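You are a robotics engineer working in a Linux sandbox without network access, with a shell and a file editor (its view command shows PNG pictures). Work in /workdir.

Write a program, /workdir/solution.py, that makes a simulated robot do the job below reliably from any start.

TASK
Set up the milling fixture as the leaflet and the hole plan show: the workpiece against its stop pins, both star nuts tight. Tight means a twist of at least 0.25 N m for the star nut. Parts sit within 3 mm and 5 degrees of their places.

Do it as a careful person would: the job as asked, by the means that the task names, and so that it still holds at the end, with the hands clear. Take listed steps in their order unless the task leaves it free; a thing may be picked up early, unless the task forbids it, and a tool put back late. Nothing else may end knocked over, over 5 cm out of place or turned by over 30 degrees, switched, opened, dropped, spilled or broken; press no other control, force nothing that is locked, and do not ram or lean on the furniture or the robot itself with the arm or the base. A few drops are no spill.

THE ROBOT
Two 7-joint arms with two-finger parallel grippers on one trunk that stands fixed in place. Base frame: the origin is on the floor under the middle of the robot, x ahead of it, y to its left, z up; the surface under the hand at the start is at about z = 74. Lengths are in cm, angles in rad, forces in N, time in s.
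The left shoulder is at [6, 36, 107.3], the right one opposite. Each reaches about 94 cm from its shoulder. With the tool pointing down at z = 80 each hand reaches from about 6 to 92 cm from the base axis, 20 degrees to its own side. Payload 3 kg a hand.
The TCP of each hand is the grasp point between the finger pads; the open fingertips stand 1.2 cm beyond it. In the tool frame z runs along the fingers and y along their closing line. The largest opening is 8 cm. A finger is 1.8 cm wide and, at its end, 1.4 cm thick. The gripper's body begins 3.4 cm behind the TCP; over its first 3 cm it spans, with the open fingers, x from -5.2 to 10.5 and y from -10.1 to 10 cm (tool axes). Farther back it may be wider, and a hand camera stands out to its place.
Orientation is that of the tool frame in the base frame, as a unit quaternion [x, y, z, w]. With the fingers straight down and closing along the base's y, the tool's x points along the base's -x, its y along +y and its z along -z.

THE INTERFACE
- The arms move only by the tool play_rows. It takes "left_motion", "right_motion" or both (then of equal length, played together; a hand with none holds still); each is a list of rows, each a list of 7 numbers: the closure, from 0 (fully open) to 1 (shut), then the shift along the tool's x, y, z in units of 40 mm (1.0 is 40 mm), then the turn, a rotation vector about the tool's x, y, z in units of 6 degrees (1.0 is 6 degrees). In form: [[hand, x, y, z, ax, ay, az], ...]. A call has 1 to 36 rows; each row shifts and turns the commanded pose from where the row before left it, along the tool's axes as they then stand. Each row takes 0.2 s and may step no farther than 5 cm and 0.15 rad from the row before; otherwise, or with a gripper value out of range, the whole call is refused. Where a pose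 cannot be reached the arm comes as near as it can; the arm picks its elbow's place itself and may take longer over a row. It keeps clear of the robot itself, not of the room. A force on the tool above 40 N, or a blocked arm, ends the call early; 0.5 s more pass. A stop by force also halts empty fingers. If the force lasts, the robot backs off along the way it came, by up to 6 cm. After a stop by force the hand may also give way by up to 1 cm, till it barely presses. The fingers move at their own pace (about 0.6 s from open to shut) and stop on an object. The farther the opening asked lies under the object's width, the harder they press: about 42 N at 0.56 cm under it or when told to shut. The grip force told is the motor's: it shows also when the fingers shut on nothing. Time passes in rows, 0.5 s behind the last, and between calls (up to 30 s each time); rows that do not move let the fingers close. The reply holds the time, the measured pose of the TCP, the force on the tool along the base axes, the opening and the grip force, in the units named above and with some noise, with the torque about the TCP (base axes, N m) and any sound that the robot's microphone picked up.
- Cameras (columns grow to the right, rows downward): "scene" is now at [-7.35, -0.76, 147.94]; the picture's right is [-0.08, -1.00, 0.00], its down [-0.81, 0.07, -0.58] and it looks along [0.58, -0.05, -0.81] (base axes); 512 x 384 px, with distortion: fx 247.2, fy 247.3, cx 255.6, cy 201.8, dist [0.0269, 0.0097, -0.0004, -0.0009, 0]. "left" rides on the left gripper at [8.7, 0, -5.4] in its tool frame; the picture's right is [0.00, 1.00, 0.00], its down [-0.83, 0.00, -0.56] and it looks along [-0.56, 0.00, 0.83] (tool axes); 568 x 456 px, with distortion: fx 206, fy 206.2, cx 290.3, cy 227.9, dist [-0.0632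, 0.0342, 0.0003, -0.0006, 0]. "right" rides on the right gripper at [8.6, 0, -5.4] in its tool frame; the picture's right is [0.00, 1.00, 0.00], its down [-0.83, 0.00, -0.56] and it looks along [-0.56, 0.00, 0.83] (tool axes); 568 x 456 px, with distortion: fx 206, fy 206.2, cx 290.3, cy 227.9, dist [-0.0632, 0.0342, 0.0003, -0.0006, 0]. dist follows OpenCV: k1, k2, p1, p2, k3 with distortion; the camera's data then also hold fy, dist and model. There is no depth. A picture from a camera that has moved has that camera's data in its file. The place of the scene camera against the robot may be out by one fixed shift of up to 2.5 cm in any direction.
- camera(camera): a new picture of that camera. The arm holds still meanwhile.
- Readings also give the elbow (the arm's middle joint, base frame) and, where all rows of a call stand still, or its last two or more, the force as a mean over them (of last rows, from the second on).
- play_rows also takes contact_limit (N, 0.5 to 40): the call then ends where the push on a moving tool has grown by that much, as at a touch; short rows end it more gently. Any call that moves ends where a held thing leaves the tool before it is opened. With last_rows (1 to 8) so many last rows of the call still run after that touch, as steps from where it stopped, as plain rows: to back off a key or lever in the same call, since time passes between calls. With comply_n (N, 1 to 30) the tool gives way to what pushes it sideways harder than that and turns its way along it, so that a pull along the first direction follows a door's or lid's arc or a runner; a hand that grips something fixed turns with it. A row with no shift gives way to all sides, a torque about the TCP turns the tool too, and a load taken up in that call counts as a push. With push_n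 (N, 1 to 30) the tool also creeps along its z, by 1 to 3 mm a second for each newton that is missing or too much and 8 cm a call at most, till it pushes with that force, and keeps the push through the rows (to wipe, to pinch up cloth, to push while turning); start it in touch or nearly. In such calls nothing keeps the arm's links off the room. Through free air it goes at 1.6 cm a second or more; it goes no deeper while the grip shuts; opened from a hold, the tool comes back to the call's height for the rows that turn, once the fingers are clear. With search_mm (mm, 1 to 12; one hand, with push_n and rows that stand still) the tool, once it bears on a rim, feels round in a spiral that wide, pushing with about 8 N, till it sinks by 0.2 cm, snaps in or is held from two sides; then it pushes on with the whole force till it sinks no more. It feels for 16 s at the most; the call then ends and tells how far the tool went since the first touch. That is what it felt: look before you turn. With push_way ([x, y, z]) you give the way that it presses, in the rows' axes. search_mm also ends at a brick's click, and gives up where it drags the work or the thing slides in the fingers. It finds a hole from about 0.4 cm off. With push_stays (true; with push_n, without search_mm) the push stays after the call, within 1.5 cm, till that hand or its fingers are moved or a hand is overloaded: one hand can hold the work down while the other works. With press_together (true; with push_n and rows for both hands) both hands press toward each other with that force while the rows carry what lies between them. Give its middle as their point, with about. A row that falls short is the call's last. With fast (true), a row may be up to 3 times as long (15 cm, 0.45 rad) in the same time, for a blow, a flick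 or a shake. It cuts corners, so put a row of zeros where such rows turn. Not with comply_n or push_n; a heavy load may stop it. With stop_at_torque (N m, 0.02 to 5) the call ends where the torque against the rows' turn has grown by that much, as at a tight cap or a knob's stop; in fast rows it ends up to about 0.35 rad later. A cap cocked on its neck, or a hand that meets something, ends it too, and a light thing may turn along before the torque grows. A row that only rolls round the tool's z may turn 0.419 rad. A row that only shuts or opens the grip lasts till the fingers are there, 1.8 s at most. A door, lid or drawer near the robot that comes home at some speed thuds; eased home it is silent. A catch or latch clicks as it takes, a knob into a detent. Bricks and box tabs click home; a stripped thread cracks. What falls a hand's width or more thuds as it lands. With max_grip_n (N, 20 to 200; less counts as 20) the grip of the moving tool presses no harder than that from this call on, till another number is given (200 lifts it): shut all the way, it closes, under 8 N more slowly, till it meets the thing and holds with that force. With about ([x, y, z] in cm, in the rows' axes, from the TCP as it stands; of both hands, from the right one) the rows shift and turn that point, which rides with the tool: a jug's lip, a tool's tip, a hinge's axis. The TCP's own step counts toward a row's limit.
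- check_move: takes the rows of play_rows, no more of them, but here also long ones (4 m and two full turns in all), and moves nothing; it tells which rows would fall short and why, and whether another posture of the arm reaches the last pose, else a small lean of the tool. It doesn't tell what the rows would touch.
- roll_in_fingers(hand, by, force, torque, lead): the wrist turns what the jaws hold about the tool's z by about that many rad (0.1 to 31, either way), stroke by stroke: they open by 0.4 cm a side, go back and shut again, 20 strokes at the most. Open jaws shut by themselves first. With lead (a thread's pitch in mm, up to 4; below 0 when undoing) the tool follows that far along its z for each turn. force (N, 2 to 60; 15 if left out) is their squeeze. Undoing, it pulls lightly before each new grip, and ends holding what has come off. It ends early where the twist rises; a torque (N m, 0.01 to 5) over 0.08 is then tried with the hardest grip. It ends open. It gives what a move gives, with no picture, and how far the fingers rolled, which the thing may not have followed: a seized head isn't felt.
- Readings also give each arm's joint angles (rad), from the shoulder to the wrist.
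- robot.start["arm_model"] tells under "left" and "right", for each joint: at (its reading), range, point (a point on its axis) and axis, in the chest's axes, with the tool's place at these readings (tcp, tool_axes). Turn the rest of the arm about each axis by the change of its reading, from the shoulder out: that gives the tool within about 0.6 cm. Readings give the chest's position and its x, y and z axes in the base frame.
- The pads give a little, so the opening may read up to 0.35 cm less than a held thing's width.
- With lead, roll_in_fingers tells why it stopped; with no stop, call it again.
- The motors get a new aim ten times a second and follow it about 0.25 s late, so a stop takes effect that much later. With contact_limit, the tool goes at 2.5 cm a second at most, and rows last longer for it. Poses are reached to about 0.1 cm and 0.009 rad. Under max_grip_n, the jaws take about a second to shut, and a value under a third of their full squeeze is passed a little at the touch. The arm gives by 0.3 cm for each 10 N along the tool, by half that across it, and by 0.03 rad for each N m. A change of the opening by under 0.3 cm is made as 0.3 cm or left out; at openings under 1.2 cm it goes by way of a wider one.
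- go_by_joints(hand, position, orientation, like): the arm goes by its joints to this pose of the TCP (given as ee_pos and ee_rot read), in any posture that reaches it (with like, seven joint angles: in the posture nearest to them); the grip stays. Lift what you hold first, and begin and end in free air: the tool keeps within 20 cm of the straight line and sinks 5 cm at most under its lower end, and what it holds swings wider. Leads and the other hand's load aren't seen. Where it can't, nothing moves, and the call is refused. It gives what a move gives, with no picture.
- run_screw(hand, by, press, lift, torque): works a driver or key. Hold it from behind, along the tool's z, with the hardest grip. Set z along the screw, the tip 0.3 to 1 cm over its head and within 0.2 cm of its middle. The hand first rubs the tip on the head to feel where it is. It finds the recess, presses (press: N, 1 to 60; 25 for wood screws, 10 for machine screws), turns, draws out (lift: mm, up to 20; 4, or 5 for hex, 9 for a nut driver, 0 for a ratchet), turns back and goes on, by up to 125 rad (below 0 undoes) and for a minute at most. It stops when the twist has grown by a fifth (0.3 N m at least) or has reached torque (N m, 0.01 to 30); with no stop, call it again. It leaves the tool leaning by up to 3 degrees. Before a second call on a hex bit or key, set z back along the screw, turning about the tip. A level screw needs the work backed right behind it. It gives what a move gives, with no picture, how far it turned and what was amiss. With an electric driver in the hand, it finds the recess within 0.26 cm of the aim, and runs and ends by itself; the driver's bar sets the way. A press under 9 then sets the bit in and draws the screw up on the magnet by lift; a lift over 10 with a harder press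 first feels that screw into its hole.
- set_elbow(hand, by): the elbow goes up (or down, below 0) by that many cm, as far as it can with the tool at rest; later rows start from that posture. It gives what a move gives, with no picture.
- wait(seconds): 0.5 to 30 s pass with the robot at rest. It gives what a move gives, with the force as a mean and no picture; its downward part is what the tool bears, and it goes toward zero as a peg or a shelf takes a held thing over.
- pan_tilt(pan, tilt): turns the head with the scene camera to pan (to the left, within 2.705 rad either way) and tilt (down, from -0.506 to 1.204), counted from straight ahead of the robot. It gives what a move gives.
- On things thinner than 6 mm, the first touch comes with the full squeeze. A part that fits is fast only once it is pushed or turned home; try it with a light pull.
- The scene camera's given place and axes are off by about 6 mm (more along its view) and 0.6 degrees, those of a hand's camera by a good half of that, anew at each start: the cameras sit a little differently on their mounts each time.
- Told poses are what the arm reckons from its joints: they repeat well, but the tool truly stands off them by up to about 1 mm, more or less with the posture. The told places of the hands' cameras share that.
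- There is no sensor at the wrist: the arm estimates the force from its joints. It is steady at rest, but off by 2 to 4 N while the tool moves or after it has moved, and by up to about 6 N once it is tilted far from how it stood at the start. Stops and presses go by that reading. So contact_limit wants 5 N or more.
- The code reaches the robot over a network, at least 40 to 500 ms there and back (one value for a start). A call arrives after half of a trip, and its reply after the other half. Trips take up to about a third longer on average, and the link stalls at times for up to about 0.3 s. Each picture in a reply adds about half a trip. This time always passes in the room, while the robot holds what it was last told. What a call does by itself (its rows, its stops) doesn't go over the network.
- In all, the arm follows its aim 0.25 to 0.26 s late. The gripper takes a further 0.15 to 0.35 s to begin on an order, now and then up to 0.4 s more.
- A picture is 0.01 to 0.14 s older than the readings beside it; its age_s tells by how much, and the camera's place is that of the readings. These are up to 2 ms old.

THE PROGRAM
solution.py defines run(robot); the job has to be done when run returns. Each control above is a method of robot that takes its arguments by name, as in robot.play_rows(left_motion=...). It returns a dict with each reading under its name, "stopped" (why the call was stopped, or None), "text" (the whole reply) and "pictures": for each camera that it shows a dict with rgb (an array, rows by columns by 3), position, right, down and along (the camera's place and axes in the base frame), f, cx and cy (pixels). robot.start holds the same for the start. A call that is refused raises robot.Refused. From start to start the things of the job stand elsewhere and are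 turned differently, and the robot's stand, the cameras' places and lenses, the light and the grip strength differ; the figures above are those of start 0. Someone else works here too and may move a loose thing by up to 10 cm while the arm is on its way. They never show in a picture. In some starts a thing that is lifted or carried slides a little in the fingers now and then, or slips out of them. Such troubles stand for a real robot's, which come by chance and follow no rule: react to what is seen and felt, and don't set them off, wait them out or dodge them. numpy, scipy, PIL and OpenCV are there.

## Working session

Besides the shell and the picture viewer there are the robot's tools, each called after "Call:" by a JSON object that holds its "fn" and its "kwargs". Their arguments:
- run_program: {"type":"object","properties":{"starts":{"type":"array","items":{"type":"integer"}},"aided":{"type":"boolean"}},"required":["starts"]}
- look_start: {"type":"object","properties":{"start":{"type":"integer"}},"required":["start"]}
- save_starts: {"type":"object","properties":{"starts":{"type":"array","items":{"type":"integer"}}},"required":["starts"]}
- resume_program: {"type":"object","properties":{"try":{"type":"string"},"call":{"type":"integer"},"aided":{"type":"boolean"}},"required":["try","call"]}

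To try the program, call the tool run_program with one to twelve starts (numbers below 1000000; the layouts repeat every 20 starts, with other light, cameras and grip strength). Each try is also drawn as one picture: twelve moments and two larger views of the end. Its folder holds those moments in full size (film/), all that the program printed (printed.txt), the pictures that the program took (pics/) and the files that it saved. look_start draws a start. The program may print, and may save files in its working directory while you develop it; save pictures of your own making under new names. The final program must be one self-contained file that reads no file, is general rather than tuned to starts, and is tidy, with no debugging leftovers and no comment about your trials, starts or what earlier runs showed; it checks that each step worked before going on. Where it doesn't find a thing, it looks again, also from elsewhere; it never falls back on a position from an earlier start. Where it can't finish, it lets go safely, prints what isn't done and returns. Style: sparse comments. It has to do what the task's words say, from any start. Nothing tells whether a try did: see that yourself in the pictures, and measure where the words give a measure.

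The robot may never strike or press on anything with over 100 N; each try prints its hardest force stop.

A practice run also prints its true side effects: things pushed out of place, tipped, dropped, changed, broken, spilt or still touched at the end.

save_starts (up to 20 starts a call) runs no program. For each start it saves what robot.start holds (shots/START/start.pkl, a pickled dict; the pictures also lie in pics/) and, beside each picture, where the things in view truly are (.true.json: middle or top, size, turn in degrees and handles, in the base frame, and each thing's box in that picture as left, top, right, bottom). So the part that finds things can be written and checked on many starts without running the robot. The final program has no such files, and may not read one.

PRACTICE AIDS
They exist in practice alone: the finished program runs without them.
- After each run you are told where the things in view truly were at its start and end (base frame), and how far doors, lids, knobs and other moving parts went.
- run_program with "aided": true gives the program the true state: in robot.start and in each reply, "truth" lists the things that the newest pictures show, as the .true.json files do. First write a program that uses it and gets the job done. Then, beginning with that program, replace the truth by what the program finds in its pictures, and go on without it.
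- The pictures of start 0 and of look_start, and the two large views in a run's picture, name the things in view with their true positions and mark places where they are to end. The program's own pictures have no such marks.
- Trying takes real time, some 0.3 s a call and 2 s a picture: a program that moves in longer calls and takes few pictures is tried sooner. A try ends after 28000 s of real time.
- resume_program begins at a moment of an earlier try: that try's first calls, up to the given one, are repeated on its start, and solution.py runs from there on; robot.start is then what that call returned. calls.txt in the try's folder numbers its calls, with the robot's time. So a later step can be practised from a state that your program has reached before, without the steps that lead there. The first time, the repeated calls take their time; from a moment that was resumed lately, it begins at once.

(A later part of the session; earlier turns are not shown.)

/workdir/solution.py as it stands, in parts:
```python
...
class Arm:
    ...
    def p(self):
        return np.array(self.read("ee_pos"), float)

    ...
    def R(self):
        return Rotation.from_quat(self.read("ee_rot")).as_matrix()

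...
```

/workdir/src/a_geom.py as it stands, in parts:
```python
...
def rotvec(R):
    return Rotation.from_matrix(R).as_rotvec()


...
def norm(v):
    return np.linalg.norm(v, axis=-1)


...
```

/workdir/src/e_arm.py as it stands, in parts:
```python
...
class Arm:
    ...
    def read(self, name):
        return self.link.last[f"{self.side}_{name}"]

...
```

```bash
        room = cKDTree(np.vstack([self.obstacles(), self.walls])[:, :2]).query(spots[:, :2])[0]
        merit = np.minimum(room, 6.5) - 0.06 * norm(spots[:, :2] - [42, 0])
        chosen = []
        for spot in spots[np.argsort(-merit)]:
            if len(chosen) < count and all(norm(spot - other) > 5 for other in chosen):
                chosen.append(spot)
        return chosen
E
python3 - <<'E'
s=open('/workdir/src/a_geom.py').read()
s=s.replace("SHANK = 1.5\n",'STAND_THICK = 2.0\nSHANK = 1.5\nSTUDS = ("C2", "C8")\n'); open('/workdir/src/a_geom.py','w').write(s)
E
cat > src/e_arm.py <<'E'


class Trouble(Exception):
    """A step went wrong and has to be taken up again."""


class Link:
    """The robot with its latest readings."""

    def __init__(self, robot):
        self.robot, self.last = robot, robot.start

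    def call(self, name, **arguments):
        try:
            self.last = getattr(self.robot, name)(**arguments)
        except self.robot.Refused as refusal:
            raise Trouble(f"{name} was refused: {refusal}") from None
        return self.last


class Arm:
    """One arm: its readings, its commanded pose, its moves and what it holds."""

    def __init__(self, link, side):
        self.link, self.side = link, side
        self.sign = 1 if side == "left" else -1
        model = link.robot.start["arm_model"][side]
        self.shoulder = np.array(link.last["chest position"]) + model["point"][0]
        self.roll_range = model["range"][6]
        self.mount, self.bias, self.wood = np.zeros(6), np.zeros(3), np.zeros(3)
        self.closure, self.parked = 0.0, False
        self.held = self.held_width = self.held_look = None
        self.resync()

    def read(self, name):
        return self.link.last[f"{self.side}_{name}"]

    @property
    def p(self):
        return self.read("ee_pos") + self.bias

    @property
    def R(self):
        return Rotation.from_quat(self.read("ee_rot")).as_matrix()

    def resync(self):
        self.aim_p, self.aim_R = self.p, self.R

    def posture(self, p, R):
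        """Shoulder to wrist distance, wrist bend and wrist roll of the elbow-up posture."""
        z = R[:, 2]
        out = p - 20.7 * z - self.shoulder
        fore = unit(out * [1, 1, 0])
        for _ in range(4):
            n = unit(fore - z * (fore @ z))
            wrist = out - 8.8 * n
            d = norm(wrist)
            e = wrist / d
            drop = math.acos(np.clip((d * d + 39.28 ** 2 - 32.66 ** 2) / (2 * d * 39.28), -1, 1)) + 0.21
            fore = e * math.cos(drop) - unit(UP - e * e[2]) * math.sin(drop)
        roll = self.sign * math.atan2(-n @ R[:, 1], -n @ R[:, 0])
        middle = sum(self.roll_range) / 2
        return d, math.acos(np.clip(fore @ z, -1, 1)), middle + wrap(roll - middle)

    def slack(self, p, R):
        """How comfortably a pose is reached; below zero it is not."""
        d, bend, roll = self.posture(p, R)
        across = (self.sign * p[1] + 30) / 10
        return min((70.3 - d) / 10, (d - 24) / 10, across, bend - 0.25, roll - self.roll_range[0] - 0.2, self.roll_range[1] - roll - 0.2)

    def nearest(self, p, R):
        """The place, drawn towards the shoulder until it is in easy reach."""
        p = np.array(p, float)
        for _ in range(40):
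            if self.posture(p, R)[0] > 67:
                p += unit((self.shoulder - p) * [1, 1, 0])
        return p

    def path(self, stops, step=4.0):
        """Poses on the straight ways through these stops, turning the way round that the wrist allows."""
        poses, p0, R0, roll = [], self.aim_p, self.aim_R, self.read("joint angles")[6]
        for p1, R1 in stops:
            tip = swing(R0[:, 2], R1[:, 2])
            twist = heading(R0.T @ rot(tip).T @ R1)

            def leg(turn, n):
                return [(p0 + (p1 - p0) * s, rot(tip * s) @ R0 @ rz(turn * s)) for s in np.arange(1, n + 1) / n]

            rolls = np.unwrap([self.posture(*pose)[2] for pose in [(p0, R0)] + leg(twist, 5)])
            roll += rolls[-1] - rolls[0]
            laps = round((sum(self.roll_range) / 2 - roll) / (2 * math.pi)) if abs(twist) > 0.25 else 0
            twist, roll = twist - self.sign * laps * 2 * math.pi, roll + laps * 2 * math.pi
            if norm(p1 - p0) > 0.005 or math.hypot(twist, norm(tip)) > 0.0005:
                poses += leg(twist, math.ceil(max(norm(p1 - p0) / step, math.hypot(twist, norm(tip)) / 0.135)))
                p0, R0 = poses[-1]
        return poses

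    def play(self, poses, **options):
        """Runs the commanded pose through these poses; False if the move was stopped or fell short."""
        self.parked = False
        for i in range(0, len(poses), 36):
            rows, start = [], self.aim_p
            for p, R in poses[i:i + 36]:
                shift, turn = (p - self.aim_p) @ self.aim_R / 4, rotvec(self.aim_R.T @ R) / math.radians(6)
                rows.append([float(v) for v in (self.closure, *shift, *turn)])
                self.aim_p, self.aim_R = p, R
            reply = self.link.call("play_rows", **{self.side + "_motion": rows}, **options)
            short = any("out of reach" in key for key in reply)
            if short or set(options) - {"contact_limit"}:
                self.resync()
            elif reply["stopped"]:
                way = unit(self.aim_p - start)
                self.aim_p = self.aim_p + way * ((self.p - self.aim_p) @ way)
                if norm(self.aim_p - self.p) > 0.25 or norm(rotvec(self.aim_R.T @ self.R)) > 0.02:
                    self.resync()
            elif not options:
                self.aim_p = self.aim_p + 0.3 * (self.p - self.aim_p)
                self.aim_R = self.aim_R @ rot(0.3 * rotvec(self.aim_R.T @ self.R))
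            self.check_hold()
            if short or reply["stopped"]:
                return False
        return True

    def check_hold(self):
        if self.held and self.read("width") < 0.5 * self.held_width:
            name, self.held = self.held.shape.name, None
            raise Trouble(f"the {name} slipped out")

    def move(self, *stops):
        if not self.play(self.path(stops)) and norm(self.p - stops[-1][0]) > 1.0:
            raise Trouble(f"the {self.side} arm did not get through")

    def shift(self, by):
        self.move((self.aim_p + by, self.aim_R))

    def feel(self, p, R=None, limit=7.0, step=0.4):
        """A slow move that ends at a touch; True if it touched."""
        return not self.play(self.path([(p, self.aim_R if R is None else R)], step), contact_limit=limit)

    def trim(self, p, tolerance=0.05):
        """Works off the joints' friction error in free air."""
        for _ in range(3):
            error = p - self.p
            if not tolerance < norm(error * [1, 1, 0.5]) < 0.6 or self.feel(self.aim_p + 0.7 * error):
                return

    def stay(self, rows=1, **options):
        return self.play([(self.aim_p, self.aim_R)] * rows, **options)

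    def set_gap(self, width):
        self.closure = float(np.clip(1 - width / 8, 0, 1))

    def open_to(self, width):
        self.held = None
        self.set_gap(width)
        self.stay()

    def look(self):
        picture = self.link.robot.camera(camera=self.side)["pictures"][self.side]
        view = View({**picture, "position": picture["position"] + self.bias}, self.mount)
        view.wood = self.wood
        view.mask_hand(self.p, self.R, self.read("width"))
        return view

    def shut_on(self, part, width):
        """Grips a part and notes how it sits and looks in the fingers."""
        self.open_to(0.0)
        if abs(self.read("width") - width) > 0.45:
            raise Trouble(f"the fingers missed the {part.shape.name}")
        held = part.within(self.p, self.R)
        across = held.R[:, 1] * np.sign(held.R[1, 1]) if part.shape.period else unit(UP[[0, 2, 1]] - held.R[:, 2] * held.R[1, 2])
        square = rot(swing(across, UP[[0, 2, 1]])) if across[1] > 0.95 else np.eye(3)
        self.held, self.held_width = held.moved(-held.centre * [0, 1, 0], square), self.read("width")
        self.held_look = self.seen_held(self.look(), self.held)

    def seen_held(self, view, guess):
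        seen = guess.out_of(self.p, self.R).fit([view], GRIPPED, self.R)
        result = seen.within(self.p, self.R)
        result.score = seen.score
        return result

    def follow_slide(self, view):
        """Corrects the held part's place if it has slid in the fingers."""
        before = self.held_look
        now = self.seen_held(view, before)
        if now.score < 0.8 * before.score:
            guesses = [before.moved([x, 0, z], ry(a)) for x in (-0.5, 0, 0.5) for z in (-0.4, 0, 0.4, 0.8) for a in (-0.5, -0.25, 0, 0.25, 0.5)]
            now = max([now] + [self.seen_held(view, guess) for guess in guesses], key=lambda q: q.score)
        slide, turn = (now.centre - before.centre) * [1, 0, 1], rotvec(now.R @ before.R.T)[1]
        if now.score > max(0.7 * before.score, SURE) and (norm(slide) > 0.18 or abs(turn) > 0.06):
            self.held, self.held_look = self.held.moved(slide, ry(turn)), now
E
cat > src/f_plan.py <<'E'


ROOMY = 0.15


def hand_blocks(gap):
    """Low and high corners of the gripper's blocks in the tool frame, for its half with y above zero."""
    w = gap / 2
    return np.array([
        [(-0.9, w, -0.6), (0.9, w + 1.5, TIP)],
        [(-1.0, w, -1.4), (1.0, w + 2.1, -0.6)],
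        [(-1.1, w, -3.4), (1.1, w + 2.7, -1.4)],
        [(-1.8, 0, -10), (1.8, 10.1, -3.4)],
        [(-5.2, 0, -10), (0, 1.9, -4.3)],
        [(0, 0, -10), (10.5, 2.5, -4.7)],
        [(-5.5, 0, -25), (5.5, 5.5, -8.5)]])


def hand_points(p, R, gap):
    steps = np.linspace(0, 1, 5)
    cube = np.stack(np.meshgrid(steps, steps, steps), -1).reshape(-1, 3)
    half = np.vstack([low + cube * (high - low) for low, high in hand_blocks(gap)])
    return p + np.vstack([half, half * [1, -1, 1]]) @ R.T


def clearance(p, R, gap, points, table):
    """Distance from the gripper to the nearest point; what the fingertips stay above does not count for them."""
    points = points[norm(points - p - 4 * UP) < 17]
    q = (points - p) @ R
    q[:, 1] = np.abs(q[:, 1])
    nearest = 3.0
    for i, (low, high) in enumerate(hand_blocks(gap)):
        bottom = p[2] + (corners(low, high) @ (R[2] * [1, np.sign(-R[2, 1]), 1])).min()
        near = q[points[:, 2] > bottom - 0.08] if i == 0 else q
        distances = norm(np.maximum(np.maximum(low - near, near - high), 0))
        nearest = min(nearest, distances.min(initial=3.0), bottom - table + (3.0 if i == 0 and bottom > table + 0.04 else 0))
    return nearest


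class Grip:
    """A way to hold a shape: its pose in the tool frame, the width between the pads and a cost."""

    def __init__(self, shape, p, R, width, cost, upright=True):
        self.held = Part(shape, np.zeros(3), np.eye(3)).within(np.array(p, float), R)
        self.width, self.cost, self.upright = width, cost, upright


def upright_grips(shape):
    low = max(shape.grip_low + (0.17 if shape is WASHER else 0.25), shape.grip_high - 1.7) + 0.1 * (shape is WORK)
    heights = [(low, 0.0)] + [(low + 0.7, 0.1)] * (shape.grip_high - low > 1.6)
    leans = (0.0, 0.25, -0.2, 0.45) if shape in PINS else (0.0, 0.2, -0.15) if shape in (CLAMP, WASHER) else (0.0,)
    return [Grip(shape, (0, 0, z + TIP * math.cos(lean) + 0.9 * abs(math.sin(lean))), tool_frame(yaw, lean), shape.width, cost + abs(lean))
            for z, cost in heights for lean in leans for yaw in ((0.0, math.pi) if shape is CLAMP else (0.0,))]


def stem_grips(shape):
    """Grips on the shank or hub of a part that has fallen over, leaving its head free for the other hand."""
    if shape not in PINS + (NUT,):
        return []
    width, deep = np.ptp(shape.prisms[0][0][:, 1]), shape.radius - 0.2
    grips = [Grip(shape, (0, 0, shape.grip_low - 0.25 - TIP), np.eye(3), width, 0.0, False)]
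    for way in (-1, 1):
        for lean in (0.0, 0.3):
            R = ry(way * (LYING + lean)) @ DOWN
            z = shape.grip_low - 0.3 - (corners((-0.9, 0, -0.5), (0.9, 0, TIP)) @ R[2]).max()
            grips.append(Grip(shape, (way * (TIP + 0.9 * math.sin(lean) - min(deep, 0.8)), 0, z), R, width, 0.1 * (way > 0) + lean, False))
    return grips


def tool_for(part, held):
    """The tool's pose that has a held part where this part is."""
    R = part.R @ held.R.T
    return part.p - R @ held.p, R


def spins(part, period):
    """The part in all turns about its own axis that come to the same."""
    R = part.R if period else rz(math.atan2(part.R[1, 2], part.R[0, 2]) if part.tilt > 0.03 else 0.0) @ ry(part.tilt)
    period = period or math.pi / 12
    return [Part(part.shape, part.p, R @ rz(a), part.floor) for a in np.arange(0, 2 * math.pi - 0.01, period)]


def best_pose(arm, parts, held, width, points, table):
    """Of these turns of a part, the one where the hand has most room: its merit, the part and the room."""
    best = (-1.0, None, 0.0)
    points = points[norm(points - parts[0].centre) < 22]
    for part in parts:
        p, R = tool_for(part, held)
        if R[2, 2] > -0.8 or abs(R[2, 1]) > 0.3:
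            continue
        slack = min(arm.slack(p, R), arm.slack(p + 8 * UP, R))
        if slack > 0:
            room = clearance(p, R, width + 0.7, points, table)
            merit = min(room, 1.2) * (1 - 0.4 * max(0.5 - slack, 0) - 0.02 * norm(rotvec(arm.R.T @ R)) - 0.5 * abs(R[2, 1]))
            best = max(best, (merit, part, room), key=lambda q: q[0])
    return best
E
cat > src/g_job.py <<'E'


HOLE_PLAN = (
    (PAD, ("C3", "B5", "C7"), -SHANK),
    (STOP, ("B2", "D3", "D7"), -SHANK),
    (WORK, ("C5",), 1.2),
    (HEEL, ("C1", "C9"), -SHANK),
    (CLAMP, STUDS, 3.0),
    (WASHER, STUDS, 4.2),
    (NUT, STUDS, 5.0),
    (SETTER, ("A8",), -SHANK),
    (BALL, ("E1",), -SHANK),
)
WORK_MIDDLE = (-0.05, -0.85, 0.0)
TORQUE = 0.45
LEAD = 1.25


class Job:
    def __init__(self, robot):
        self.link = Link(robot)
        self.arms = [Arm(self.link, side) for side in ("right", "left")]
        self.todo = [(shape, hole, seat) for shape, holes, seat in HOLE_PLAN for hole in holes]
        self.bench = None

    def other(self, arm):
        return self.arms[arm is self.arms[0]]

    def wanted(self):
        shapes = [shape for shape, _, _ in self.todo]
        return {shape: shapes.count(shape) for shape in shapes}

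    def goal(self, shape, hole, seat):
        bench = self.bench
        p = bench.hole(hole, seat) + bench.R @ WORK_MIDDLE * (shape is WORK)
        return Part(shape, p, bench.R @ rz(math.pi * (hole == STUDS[0])), bench.middle[2])

    def solids(self, but=None):
        return np.vstack([self.bench.obstacles(but), self.bench.walls])

    # Moving about

    def travel(self, arm, p, R, above=0.0):
        """Up, across over everything and down to a place, or to that much above it if that is higher."""
        bench, start = self.bench, arm.aim_p
        points = bench.obstacles()
        line = start[:2] + np.linspace(0, 1, 12)[:, None] * (p - start)[:2]
        highest = points[cKDTree(line).query(points[:, :2])[0] < 13, 2].max(initial=bench.table + 3)
        hang = max([TIP + 0.4] + [-(arm.held.cloud @ turn[2]).min() for turn in (arm.aim_R, R) if arm.held])
        level = max(highest + hang + 1.2, p[2] + above)
        end = np.array([p[0], p[1], level if above else p[2]])
        first, last = (np.array([q[0], q[1], max(level, q[2])]) for q in (start, end))
        routes = []
        for back in (0, 4, 9):
            detour = [(first - [back, 0, 0], arm.aim_R), (last - [back, 0, 0], R)]
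            stops = [(first, arm.aim_R)] + detour + [(last, R), (end, R)]
            room = min(clearance(*pose, 8.0, bench.walls, 0.0) for pose in arm.path(detour) + detour)
            routes.append((min(room, 1.5), -back, stops))
            if room > 1.5:
                break
        arm.move(*max(routes, key=lambda q: q[:2])[2])

    def park(self, arm):
        if not arm.parked:
            place = np.array([33, arm.sign * 50, arm.shoulder[2] - 6])
            if self.bench:
                self.travel(arm, place, DOWN)
            else:
                arm.move((place, DOWN))
            arm.parked = True

    def look_at(self, arm, target, yaw, lean, distance):
        """A picture of a place, from as near this side and distance as the arm can get."""
        R = tool_frame(yaw, lean)
        p = arm.nearest(target - R @ [8.65 - 0.39 * distance, 0, 0.92 * distance - 5.4], R)
        while clearance(p, R, 8.0, self.bench.walls, 0.0) < 2.0:
            p[0] -= 1
        arm.set_gap(8.0)
        self.travel(arm, p, R)
        return arm.look()

    def look_round(self, arm, target, distance):
        self.park(self.other(arm))
        ahead = math.atan2(*(target - arm.shoulder)[1::-1])
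        sides = ((1.4, 0.3), (0.0, 0.6), (-0.7, 0.0), (-1.9, 0.3))
        return [self.look_at(arm, target, ahead + arm.sign * turn, lean, distance) for turn, lean in sides]

    def sweep(self, arm, spots, distance):
        self.park(self.other(arm))
        middle = self.bench.middle
        return [self.look_at(arm, np.array([middle[0] + x, middle[1] + arm.sign * y, self.bench.table]), 0.0, 0.3, distance) for x, y in spots]

    # Finding things

    def find_plate(self):
        picture, height = self.link.last["pictures"]["scene"], 74 + PLATE_THICK
        for pan, tilt in ((0.0, 0.95), (0.3, 0.8), (-0.3, 0.8), (0.0, 1.15), (0.0, 0.6)):
            grid = find_grid(View(picture), height)
            if grid:
                return grid
            for arm in self.arms:
                self.park(arm)
            self.link.call("pan_tilt", pan=pan, tilt=tilt)
            picture = self.link.robot.camera(camera="scene")["pictures"]["scene"]
        raise Trouble("the grid plate was not found")

    def get_bearings(self):
        """Calibrates each hand's camera on the plate and surveys the table."""
        self.bench = Bench(*self.find_plate())
        found = []
        for arm in self.arms:
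            views = []
            for distance in (24, 28, 21):
                views += self.look_round(arm, self.bench.middle, distance)
                views += self.sweep(arm, ((-13, 10), (6, 20), (-13, 30), (6, 40), (-10, 48)), distance + 6)
                result = calibrate(views, self.bench.middle, heading(self.bench.R))
                if result:
                    break
            else:
                raise Trouble(f"the {arm.side} camera could not be set against the plate")
            arm.mount, arm.wood = result[0], wood_tone(views, self.bench.table)
            found.append((views, *result[1:]))
        middle = (found[0][1] + found[1][1]) / 2
        self.bench = Bench(middle, found[0][2] + wrap(found[1][2] - found[0][2]) / 2)
        for arm, (views, own, _) in zip(self.arms, found):
            arm.bias = middle - own
            arm.aim_p = arm.aim_p + arm.bias
            for view in views:
                view.p, view.wood = view.p + arm.bias, arm.wood
        views = found[0][0] + found[1][0]
        self.bench.map_room(views)
        self.bench.update(views, self.wanted(), self.bench.low, self.bench.high)

    def survey(self, distance):
        spots = [(x, y) for i, y in enumerate(range(3, 60, 13)) for x in (-15, 8)[::1 - 2 * (i % 2)]]
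        views = [view for arm in sorted(self.arms, key=lambda a: a.parked) for view in self.sweep(arm, spots, distance)]
        self.bench.map_room(views)
        return self.bench.update(views, self.wanted(), self.bench.low, self.bench.high)

    def hunt(self, arm, place):
        """Looks for what has gone astray: round this place first, then on the whole table."""
        place = np.array([place[0], place[1], self.bench.support(place)])
        if not self.bench.update(self.look_round(arm, place, 23), self.wanted(), place[:2] - 17, place[:2] + 17):
            self.survey(25)

    # Taking things up

    def placing(self, arm, goal, held, width):
        turns = spins(goal, 0.0 if goal.shape is NUT else goal.shape.period)
        return best_pose(arm, turns, held, width, self.solids(), self.bench.table)

    def choose(self, goal):
        """The arm, part and grip that serve this goal best."""
        shape, options, places = goal.shape, [], {}
        grips = upright_grips(shape) + stem_grips(shape)
        for part in (q for q in self.bench.loose if q.shape is shape):
            points, turns = self.solids(part), spins(part, shape.period)
            for arm in self.arms:
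                for grip in grips:
                    merit, turned, room = best_pose(arm, turns, grip.held, max(grip.width, 1.4), points, self.bench.table)
                    if merit < ROOMY:
                        continue
                    if grip.upright and (arm, grip) not in places:
                        places[arm, grip] = self.placing(arm, goal, grip.held, grip.width)[0]
                    place = places.get((arm, grip), 0.0)
                    worth = min(merit, place) + 0.2 * (merit + place) if place > ROOMY else merit - 3
                    options.append((worth - grip.cost - 0.15 * arm.parked + 0.3 * part.score, arm, part, grip, turned, room))
        return max(options, key=lambda q: q[0])[1:] if options else None

    def pick(self, arm, part, grip, turned, room):
        bench, spin = self.bench, part.R.T @ turned.R
        gap = min(max(grip.width, 1.4) + 0.7 + 2 * np.clip(room - 0.4, 0, 0.6), 8.0)

        def aim(views):
            seen = bench.track(part, views)
            if not seen:
                raise Trouble(f"the {part.shape.name} is not where it was")
            R = seen.R @ spin if part.shape.period else rot(swing(turned.R[:, 2], seen.R[:, 2])) @ turned.R
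            seen = Part(part.shape, seen.p, R)
            return (seen, *tool_for(seen, grip.held))

        self.park(self.other(arm))
        arm.set_gap(8.0)
        self.travel(arm, *tool_for(turned, grip.held), above=8.0)
        views = [arm.look()]
        seen, p, R = aim(views)
        lift = unit(UP - R[:, 1] * R[2, 1]) * (max(seen.cloud[:, 2].max() - p[2], 0) + TIP + 0.8)
        arm.set_gap(gap)
        arm.move((p + lift + 2 * UP, R))
        if arm.feel(p + lift, R):
            raise Trouble("the hand met something on its way down")
        arm.trim(p + lift, 0.08)
        if arm.feel(arm.aim_p - lift) and norm(arm.p - p) > 0.35:
            raise Trouble(f"the fingers met something beside the {part.shape.name}")
        seen, p, R = aim(views + [arm.look()])
        if norm((p - arm.p)[:2]) > 0.15 or arm.link.last["stopped"]:
            arm.feel(arm.aim_p + [*(p - arm.p)[:2], 0.1 * bool(arm.link.last["stopped"])])
        arm.shut_on(seen, grip.width)
        bench.loose.remove(part)
        if part.cloud[:, 2].min() < bench.support(part.centre) - 0.5:
            arm.shift(seen.R[:, 2] * (SHANK + 0.3))

    def hand_over(self, giver):
        """Passes a part held by its stem to the other hand, which takes its head."""
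        taker, shape, options = self.other(giver), giver.held.shape, []
        grip = upright_grips(shape)[0]
        place = np.array([min(self.bench.middle[0] - 8, 45), 0.0, self.bench.table + 21])
        for turned in spins(giver.held, shape.period):
            p, R = tool_for(turned, grip.held)
            room = clearance(p, R, grip.width + 1.6, hand_points(np.zeros(3), np.eye(3), giver.held_width), -100.0)
            body = clearance(p, R, grip.width + 1.6, hand_points(np.zeros(3), np.eye(3), giver.held_width)[np.tile(np.arange(875) >= 375, 2)], -100.0)
            lean = math.acos(np.clip(R[2, 2], -1, 1)) / 2
            pointing = np.array([0, -giver.sign * math.sin(lean), -math.cos(lean)])
            for twist in np.arange(0, 2 * math.pi, math.pi / 12):
                frame = rot(swing(-UP, pointing)) @ tool_frame(twist)
                origin = place - frame @ turned.centre
                slack = min(giver.slack(origin, frame), taker.slack(origin + frame @ p, frame @ R), 0.5)
                facing = (frame @ R)[:, 2] @ (pointing * [1, -1, 1])
                options.append((min(body, 2.0) + 2 * min(room, 0.2) + 3 * slack + 10 * facing, turned.R, origin, frame))
        _, turn, origin, frame = max(options, key=lambda q: q[0])
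        self.travel(giver, origin, giver.aim_R)
        giver.move((origin, frame))
        axis = giver.held.R[:, 2]
        giver.follow_slide(giver.look())
        part = Part(shape, giver.held.p, rot(swing(axis, giver.held.R[:, 2])) @ turn).out_of(giver.p, giver.R)
        p, R = tool_for(part, grip.held)
        back = -R[:, 2] * (shape.height - 1.5 + 2.0)
        taker.set_gap(8.0)
        taker.move((p + 4 * back + 3 * UP, R), (p + back, R))
        seen = part.moved().fit([taker.look()], (0.15, 0.15, 0.15, 0.05, 0.05, 0.05))
        part = seen if seen.score > SURE else part
        p, R = tool_for(part, grip.held)
        taker.set_gap(grip.width + 1.6)
        taker.move((p + back, R))
        taker.trim(p + back, 0.08)
        if taker.feel(taker.aim_p - back) and norm(taker.p - p) > 0.5:
            raise Trouble("the hands could not meet")
        giver.check_hold()
        taker.shut_on(part, grip.width)
        giver.open_to(grip.width + 1.5)
        giver.shift(-giver.aim_R[:, 2] * 12)
        taker.held_look = taker.seen_held(taker.look(), taker.held)
        giver.move((giver.aim_p + [0, 6 * giver.sign, 3], tool_frame(-giver.sign * math.pi / 2)))
        self.park(giver)
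        taker.move((taker.aim_p, rot(swing(taker.aim_R[:, 2], -UP)) @ taker.aim_R))
        return taker

    # Putting things down

    def lower(self, arm, goal, entry, guided):
        """Brings the held part to its goal; it has to find its hole or stud from entry cm above that."""
        self.travel(arm, *tool_for(goal, arm.held), above=entry + 2.5)
        for attempt in range(3):
            view = arm.look()
            arm.follow_slide(view)
            drift = self.bench.drift(view) * guided
            p, R = tool_for(goal, arm.held)
            over = p + UP * (entry + 0.5)
            if arm.feel(over + drift, R):
                raise Trouble("the hand met something on its way down")
            if guided:
                view = arm.look()
                arm.follow_slide(view)
                drift = (drift + 3 * self.bench.drift(view)) / 4
                p, R = tool_for(goal, arm.held)
                over = p + UP * (entry + 0.5)
                arm.feel(over + drift, R)
                arm.trim(over + drift)

            def gap():
                return arm.held.out_of(arm.p, arm.R).p[2] - goal.p[2] - drift[2]

            arm.feel(arm.aim_p - UP * (gap() + 0.5), step=0.25)
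            if gap() > 0.4 and entry:
                arm.stay(2, push_n=8.0, search_mm=3.5, push_way=(-arm.R[2]).tolist())
            if gap() < 0.4:
                return
            arm.shift(UP * (entry + 2.5 - gap()))
        raise Trouble(f"the {goal.shape.name} did not go home")

    def let_go(self, arm, room):
        arm.open_to(min(arm.held_width + 0.8 + 2 * np.clip(room - 0.4, 0, 0.4), 8.0))
        arm.shift(UP * 6)

    def set_down(self, arm, goal=None):
        """Stands the held part on a free spot, from where one of the arms can take it to its goal."""
        shape, table, points, options = arm.held.shape, self.bench.table, self.solids(), []
        grip_places = [(a, g) for a in self.arms for g in upright_grips(shape)[:2] if goal and self.placing(a, goal, g.held, g.width)[0] > ROOMY]
        upright = arm.held.R[2, 2] < -0.7
        for spot in self.bench.free_spots(8):
            for yaw in np.arange(0, 2 * math.pi, math.pi / 4):
                part = Part(shape, spot, rz(yaw) if upright else tool_frame(yaw) @ arm.held.R, table)
                part.p += spot - [*part.centre[:2], part.cloud[:, 2].min()]
                if cKDTree(points[:, :2]).query(part.cloud[:, :2])[0].min() > 1.5:
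                    merit, _, room = best_pose(arm, [part], arm.held, arm.held_width, points, table)
                    turns = spins(part, shape.period)[::1 if shape.period else 4]
                    onward = max([0.0] + [best_pose(a, turns, g.held, g.width, points, table)[0] for a, g in grip_places if merit > ROOMY])
                    options.append((merit + 2 * onward, part, room))
        merit, part, room = max(options, key=lambda q: q[0], default=(0.0, None, 0.0))
        if merit < ROOMY:
            raise Trouble(f"there is no room to put the {shape.name} down")
        self.lower(arm, part, 0.0, False)
        arm.shift(UP * 0.05)
        self.let_go(arm, room)
        part.resting, part.score = True, 2 * SURE
        self.bench.loose.append(part)

    def seat_workpiece(self, arm, goal):
        """Slides the workpiece up to its stop pins, then squares it with one finger."""
        along, back = self.bench.R[:, 0], self.bench.R[:, 1]
        self.lower(arm, goal.moved(0.35 * (along - back)), 0.0, True)
        arm.feel(arm.aim_p + 0.1 * UP)
        arm.feel(arm.aim_p + 0.7 * back, step=0.1)
        arm.feel(arm.aim_p - 0.1 * back)
        arm.feel(arm.aim_p - 0.8 * along, step=0.1)
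        arm.feel(arm.aim_p - 0.3 * UP, step=0.1)
        arm.open_to(arm.held_width + 1.4)
        arm.feel(arm.aim_p + 1.4 * back, limit=11.0, step=0.1)
        arm.shift(-0.7 * back)
        arm.shift(UP * 6)

    def run_down(self, arm, goal):
        """Starts the star nut on its stud and turns it until it is tight."""
        self.lower(arm, goal.moved(UP * (STUD_TOP - 5.0)), 0.0, True)
        hang = arm.p[2] - arm.held.out_of(arm.p, arm.R).p[2]
        arm.held = None
        for _ in range(8):
            reply = self.link.call("roll_in_fingers", hand=arm.side, by=25.0, torque=TORQUE, lead=LEAD)
            arm.resync()
            if "torque asked" in (reply["stopped"] or ""):
                break
        else:
            raise Trouble("the star nut did not get tight")
        arm.open_to(6.0)
        arm.shift(UP * 6)

    def deliver(self, arm, goal):
        """True once the held part is at its goal."""
        merit, turned, room = self.placing(arm, goal, arm.held, arm.held_width)
        if merit < 0.5 * ROOMY:
            self.set_down(arm, goal)
            return False
        if goal.shape is WORK:
            self.seat_workpiece(arm, turned)
        elif goal.shape is NUT:
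            self.run_down(arm, turned)
        else:
            self.lower(arm, turned, SHANK if goal.shape in PINS else self.bench.middle[2] + STUD_TOP - goal.p[2], True)
            self.let_go(arm, room)
        arm.open_to(8.0)
        view = arm.look()
        self.checked = turned.moved(self.bench.drift(view)).fit([view], FLAT)
        return True

    def recover(self, arm, goal):
        place = arm.p
        if arm.held:
            self.set_down(arm, goal)
        else:
            arm.open_to(min(max(arm.read("width") + 1.0, 3.0), 8.0))
            self.hunt(arm, place)

    def install(self, goal):
        for attempt in range(10):
            choice = self.choose(goal)
            if not choice:
                self.survey(22 + 3 * (attempt % 3))
                continue
            arm, grip = choice[0], choice[2]
            try:
                self.pick(*choice)
                if not grip.upright:
                    arm = self.hand_over(arm)
                if self.deliver(arm, goal):
                    return
            except Trouble as trouble:
                print(f"{trouble}; trying again")
                self.recover(next((a for a in self.arms if a.held), arm), goal)
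        raise Trouble(f"the {goal.shape.name} could not be put in")

    def work(self):
        self.get_bearings()
        while self.todo:
            goal = self.goal(*self.todo[0])
            self.install(goal)
            self.bench.placed.append(goal)
            self.todo.pop(0)


def run(robot):
    job = Job(robot)
    try:
        job.work()
    except Trouble as trouble:
        print(f"Stopped: {trouble}. Not done: " + ", ".join(f"{shape.name} {hole}" for shape, hole, _ in job.todo))
    for arm in job.arms:
        job.park(arm)
E
cat > dev/trace.py <<'E'


import builtins, pickle, traceback, time as _t
LOG = []; SHOTS = []; JOB = []
def print(*a):
    LOG.append('!! ' + ' '.join(str(x) for x in a)); builtins.print(*a)
def log(*a):
    t = JOB[0].link.last['time'] if JOB else 0
    LOG.append(f'{t:6.1f} ' + ' '.join(fmt(x) for x in a))
def fmt(x):
    if isinstance(x, Part): return f'<{x.shape.name} {fmt(x.p)} t{math.degrees(x.tilt):.0f} h{math.degrees(heading(x.R)):.0f} s{x.score:.2f}{"r" * x.resting}>'
    if isinstance(x, Arm): return x.side
    if isinstance(x, Grip): return f'grip({fmt(x.held.p)} c{x.cost:.2f} {x.upright})'
    if isinstance(x, View): return f'#{getattr(x, "n", "")}'
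    if isinstance(x, np.ndarray):
        if x.shape == (3, 3): return f'R(y{math.degrees(heading(x @ DOWN)):.0f} l{math.degrees(math.acos(np.clip(-x[2, 2], -1, 1))):.0f})'
        return '[' + ' '.join(f'{v:.2f}' for v in x.ravel()[:10]) + ']'
    if isinstance(x, (float, np.floating)): return f'{x:.2f}'
    if isinstance(x, (list, tuple)): return '(' + ' '.join(fmt(v) for v in x) + ')'
    if isinstance(x, dict): return '{' + ' '.join(f'{getattr(k, "name", k)}:{fmt(v)}' for k, v in x.items()) + '}'
    return str(x)
def traced(cls, name, before=False, after=None):
    f = getattr(cls, name)
    def g(self, *a, **k):
        if before: log('>', name, *a)
        r = f(self, *a, **k)
        if after: log(' ', name, *after(self, r, a))
        return r
    setattr(cls, name, g)
_init = Job.__init__
def __init(self, robot): _init(self, robot); JOB.append(self)
Job.__init__ = __init
_look = Arm.look
def __look(self):
    v = _look(self); v.n = len(SHOTS)
    SHOTS.append(dict(side=self.side, mount=self.mount, bias=self.bias, wood=self.wood, p=self.p, R=self.R, width=self.read('width'), told=v.told_p, time=self.link.last['time']))
    return v
Arm.look = __look
_call = Link.call
NCALL = [0]
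def __call(self, name, **k):
    r = _call(self, name, **k); side = k.get('hand') or ('left' if 'left_motion' in k else 'right')
    extra = [f'{a[:70]}:{str(b)[:90]}' for a, b in r.items() if a not in self.robot.start and 'joints allow' not in a and 'mean' not in a and 'stopped in row' not in a]
    if r['stopped'] or extra or name != 'play_rows' or 'push_n' in k:
        log('    ', name, side, {a: b for a, b in k.items() if 'motion' not in a and a != 'hand'}, r[side + '_ee_pos'], r[side + '_wrist_force'], 'w', r[side + '_width'], (r['stopped'] or '')[:60], *extra)
    return r
Link.call = __call
for n in ('install', 'pick', 'hand_over', 'set_down', 'hunt', 'survey', 'run_down'): traced(Job, n, True)
traced(Job, 'lower', True, lambda s, r, a: [a[0].held.out_of(a[0].p, a[0].R), a[0].R, 'q', a[0].read('joint angles')])
traced(Job, 'deliver', False, lambda s, r, a: [r, getattr(s, 'checked', None)])
traced(Job, 'get_bearings', False, lambda s, r, a: [s.bench.middle] + [[x.mount, x.bias, x.wood] for x in s.arms])
traced(Bench, 'track', False, lambda s, r, a: [a[1], r])
traced(Bench, 'drift', False, lambda s, r, a: [a[0], r])
traced(Bench, 'update', False, lambda s, r, a: [a[0], r] + ['\n          ' + fmt(q) for q in s.loose])
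traced(Arm, 'shut_on', False, lambda s, r, a: [s.R, s.held_width, s.held, s.held_look])
_seen = Arm.follow_slide
def __seen(self, view):
    h, b = self.held, self.held_look; n = self.seen_held(view, b); _seen(self, view)
    log('  slide', view, n.centre - b.centre, math.degrees(rotvec(n.R @ b.R.T)[1]), n.score, *(['SLID', self.held.centre - h.centre, math.degrees(rotvec(self.held.R @ h.R.T)[1]), self.held_look.score] if self.held is not h else []))
Arm.follow_slide = __seen
_run = run
def run(robot):
    try: _run(robot)
    except Exception: LOG.append(traceback.format_exc()); builtins.print(traceback.format_exc()[-600:])
    finally:
        log('END cpu', _t.process_time())
        open('log.txt', 'w').write('\n'.join(LOG))
        b = JOB[0].bench
        pickle.dump(dict(shots=SHOTS, middle=b and b.middle, yaw=b and heading(b.R)), open('shots.pkl', 'wb'))
E
cat > build.sh <<'E'
#!/bin/sh
# usage: build.sh [extra dev files]
cd /workdir; cat src/*.py "$@" > solution.py; python3 -m py_compile solution.py && wc -l solution.py
E
chmod +x build.sh; ls src; cat > dev/stop_after.py <<'E'
HOLE_PLAN = HOLE_PLAN[:1]
_w = Job.wanted
def __w(self):
    w = {PAD:3,STOP:3,HEEL:2,SETTER:1,BALL:1,WASHER:2,NUT:2,CLAMP:2,WORK:1}
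    for q in self.bench.placed: w[q.shape] -= 1
    return {k: v for k, v in w.items() if v}
Job.wanted = __w
E
python3 - <<'E'
exec(open('/workdir/dev/load.py').read())
# offline planner check
V,C,T=survey('runs/006_start3/data.pkl')
class R_:
    start=pickle.load(open('shots/3/start.pkl','rb'))
J=Job(R_); mid=(C['left'][1]+C['right'][1])/2
for v in V: v.p=v.p+mid-C[v.hand][1]
J.bench=B=Bench(mid,C['left'][2]); B.map_room(V); t=time.time(); print(B.update(V,J.wanted(),B.low,B.high),time.time()-t)
exec(open('dev/trace.py').read().split('def traced')[0])
for td in list(J.todo):
    g=J.goal(*td); t=time.time(); c=J.choose(g); arm,part,grip,turned,room=c
    B.loose.remove(part); pl=J.placing(arm,g,grip.held,grip.width)
    builtins.print(td[1],fmt([arm,part,grip,tool_for(turned,grip.held)[1],room,'|',pl[0],pl[2],pl[1] and tool_for(pl[1],grip.held)[1],time.time()-t])); B.placed.append(g)
builtins.print(fmt(B.free_spots(8)))
E
```

```text
a_geom.py
b_view.py
c_parts.py
c_search.py
d_bench.py
e_arm.py
f_plan.py
g_job.py
True 18.202244758605957
C3 (left <rest pad [64.46 34.38 74.06] t0 h-2 s0.71r> grip([-0.78 0.00 3.04] c0.25 True) R(y0 l14) 1.86 | 1.06 1.09 R(y-75 l14) 0.44)
B5 (right <rest pad [37.24 15.75 74.05] t0 h2 s0.58r> grip([0.00 0.00 2.95] c0.00 True) R(y45 l0) 1.54 | 1.05 2.04 R(y45 l0) 0.35)
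C7 (right <rest pad [38.62 29.45 74.05] t0 h0 s0.51r> grip([-0.78 0.00 3.04] c0.25 True) R(y0 l14) 3.00 | 1.06 1.09 R(y75 l14) 0.25)
B2 (right <stop pin [50.69 27.19 74.55] t0 h2 s0.73r> grip([0.85 0.00 4.17] c0.30 True) R(y0 l11) 3.00 | 1.07 1.49 R(y-15 l11) 0.84)
D3 (left <stop pin [67.73 20.24 74.02] t0 h-2 s0.67r> grip([0.00 0.00 4.10] c0.10 True) R(y0 l0) 2.34 | 1.09 1.30 R(y-15 l0) 0.52)
D7 (left <stop pin [61.76 40.10 74.03] t0 h1 s0.63r> grip([-0.89 0.00 3.47] c0.25 True) R(y0 l14) 3.00 | 1.19 1.43 R(y0 l14) 0.32)
C5 (left <workpiece [44.86 -27.64 74.01] t0 h123 s0.69r> grip([0.00 0.00 1.55] c0.00 True) R(y-57 l0) 2.14 | 1.06 1.45 R(y-90 l0) 0.01)
C1 (right <heel post [36.90 10.84 74.03] t0 h6 s0.67r> grip([-1.04 0.00 4.06] c0.25 True) R(y15 l14) 3.00 | 1.17 1.48 R(y75 l14) 0.59)
C9 (left <heel post [37.24 42.40 74.00] t0 h1 s0.67r> grip([-1.04 0.00 4.06] c0.25 True) R(y0 l14) 3.00 | 1.17 1.48 R(y-75 l14) 0.25)
C2 (right <strap clamp [58.34 -39.99 74.01] t0 h-69 s0.71r> grip([0.00 0.00 1.45] c0.00 True) R(y-69 l0) 1.68 | 1.14 1.35 R(y90 l0) 0.03)mv: 'src/c_search.py' and 'src/c_search.py' are the same file
Traceback (most recent call last):
  File "<stdin>", line 11, in <module>
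TypeError: cannot unpack non-iterable NoneType object
```

```bash
cd /workdir; python3 - <<'E'
s=open('src/f_plan.py').read()
s=s.replace("merit = min(room, 1.2) * (1 - 0.4 * max(0.5 - slack, 0) - 0.02 * norm(rotvec(arm.R.T @ R)) - 0.5 * abs(R[2, 1]))",
"strain = 0.4 * max(0.5 - slack, 0) + 0.008 * max(5 - arm.sign * p[1], 0) + 0.02 * norm(rotvec(arm.R.T @ R)) + 0.5 * abs(R[2, 1])\n            merit = (min(room, 0.9) + 0.05 * room) * (1 - strain)")
open('src/f_plan.py','w').write(s)
s=open('src/g_job.py').read()
s=s.replace("place = np.array([33, arm.sign * 50, arm.shoulder[2] - 6])","place = np.array([30, arm.sign * 52, arm.shoulder[2] - 6])")
open('src/g_job.py','w').write(s)
E
./build.sh dev/trace.py
```

```text
1436 solution.py
```

Call:
{"fn": "run_program", "kwargs": {"starts": [2,8]}}

```text
start 2: the program ran to its end; ended at 882 s after 584 calls; force stops 0; side effects: none; picture: runs/010_start2/film.png
truly, at the start (base frame, cm): rest pad middle [61.8, 20.7, 75.3], turned -34.0 degrees; rest pad middle [36.3, 30.8, 75.3], turned 14.0 degrees; rest pad middle [36.2, -3.6, 75.3], turned 134.0 degrees; stop pin middle [43.3, 33.4, 75.9], turned -165.0 degrees; stop pin middle [37.2, 22.3, 75.9], turned -68.0 degrees; stop pin middle [70.0, 31.5, 75.9], turned -106.0 degrees; heel post middle [43.9, 23.1, 76.3], turned -83.0 degrees; heel post middle [44.3, 44.4, 76.3], turned -15.0 degrees; datum ball middle [68.8, 13.6, 76.5], turned -68.0 degrees; tool setter middle [41.2, 5.2, 76.7], turned 180.0 degrees; aluminium workpiece middle [42.6, -30.6, 75.7], turned 72.0 degrees; strap clamp middle [54.6, -29.7, 74.6], turned 73.0 degrees; thick washer middle [62.0, -19.9, 74.4], turned -99.0 degrees; strap clamp middle [66.3, -43.4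, 74.6], turned -50.0 degrees; thick washer middle [39.0, -18.3, 74.4], turned -110.0 degrees; star nut middle [68.2, -29.9, 75.1], turned -124.0 degrees
truly, at the end (base frame, cm): rest pad middle [55.5, 6.0, 76.0], turned -94.0 degrees; rest pad middle [55.5, -6.0, 76.0], turned 105.0 degrees; rest pad middle [52.5, 0.0, 76.0], turned 134.0 degrees; stop pin middle [58.5, 6.0, 76.6], turned 165.0 degrees; stop pin middle [58.5, -6.0, 76.6], turned -39.0 degrees; stop pin middle [52.5, 9.0, 76.6], turned -120.0 degrees; heel post middle [43.9, 23.1, 76.3], turned -83.0 degrees; heel post middle [44.3, 44.4, 76.3], turned -15.0 degrees; datum ball middle [68.8, 13.6, 76.5], turned -68.0 degrees; tool setter middle [41.2, 5.2, 76.7], turned 180.0 degrees; aluminium workpiece middle [42.6, -30.6, 75.7], turned 72.0 degrees; strap clamp middle [54.6, -29.7, 74.6], turned 73.0 degrees; thick washer middle [62.0, -19.9, 74.4], turned -99.0 degrees; strap clamp middle [66.3, -43.4, 74.6], turned -50.0 degrees; thick washer middle [39.0, -18.3, 74.4], turned -110.0 degrees; star nut middle [68.2, -29.9, 75.1], turned -124.0 degrees
the stop pin is not where it was; trying again
Stopped: the workpiece could not be put in. Not done: workpiece C5, heel post C1, heel post C9, strap clamp C2, strap clamp C8, washer C2, washer C8, star nut C2, star nut C8, tool setter A8, datum ball E1

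start 8: the program ran to its end; ended at 131 s after 64 calls; force stops 2, the hardest at 40 N; side effects: none; picture: runs/010_start8/film.png
truly, at the start (base frame, cm): rest pad middle [52.7, 39.9, 75.3], turned -24.0 degrees; rest pad middle [62.7, 15.8, 75.3], turned -64.0 degrees; rest pad middle [30.2, 15.3, 75.3], turned -11.0 degrees; stop pin middle [27.8, 37.3, 75.9], turned 170.0 degrees; stop pin middle [28.2, 22.3, 75.9], turned 174.0 degrees; stop pin middle [52.7, 32.7, 75.0], turned 90.0 degrees; heel post middle [28.0, 27.6, 76.3], turned 59.0 degrees; heel post middle [55.9, 24.4, 76.3], turned -177.0 degrees; datum ball middle [56.6, 30.4, 76.5], turned -88.0 degrees; tool setter middle [57.3, 35.9, 76.7], turned 139.0 degrees; aluminium workpiece middle [30.7, -32.5, 75.7], turned -119.0 degrees; strap clamp middle [43.8, -20.4, 74.6], turned -139.0 degrees; thick washer middle [31.7, -20.6, 74.4], turned 14.0 degrees; strap clamp middle [45.9, -55.0, 74.6], turned -106.0 degrees; thick washer middle [27.3, -4.9, 74.4], turned 138.0 degrees; star nut middle [57.8, -36.8, 75.1], turned 96.0 degrees
truly, at the end (base frame, cm): rest pad middle [42.5, 6.0, 76.0], turned -87.0 degrees; rest pad middle [62.7, 15.8, 75.3], turned -64.0 degrees; rest pad middle [30.2, 15.3, 75.3], turned -11.0 degrees; stop pin middle [27.8, 37.3, 75.9], turned 170.0 degrees; stop pin middle [28.2, 22.3, 75.9], turned 174.0 degrees; stop pin middle [52.7, 32.7, 75.0], turned 90.0 degrees; heel post middle [28.0, 27.6, 76.3], turned 59.0 degrees; heel post middle [55.9, 24.4, 76.3], turned -177.0 degrees; datum ball middle [56.6, 30.4, 76.5], turned -88.0 degrees; tool setter middle [57.3, 35.9, 76.7], turned 139.0 degrees; aluminium workpiece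 middle [30.7, -32.5, 75.7], turned -119.0 degrees; strap clamp middle [43.8, -20.4, 74.6], turned -139.0 degrees; thick washer middle [31.7, -20.6, 74.4], turned 14.0 degrees; strap clamp middle [45.9, -55.0, 74.6], turned -106.0 degrees; thick washer middle [27.3, -4.9, 74.4], turned 138.0 degrees; star nut middle [57.8, -36.8, 75.1], turned 96.0 degrees
the right arm did not get through; trying again
Stopped: the right arm did not get through. Not done: rest pad B5, rest pad C7, stop pin B2, stop pin D3, stop pin D7, workpiece C5, heel post C1, heel post C9, strap clamp C2, strap clamp C8, washer C2, washer C8, star nut C2, star nut C8, tool setter A8, datum ball E1
```

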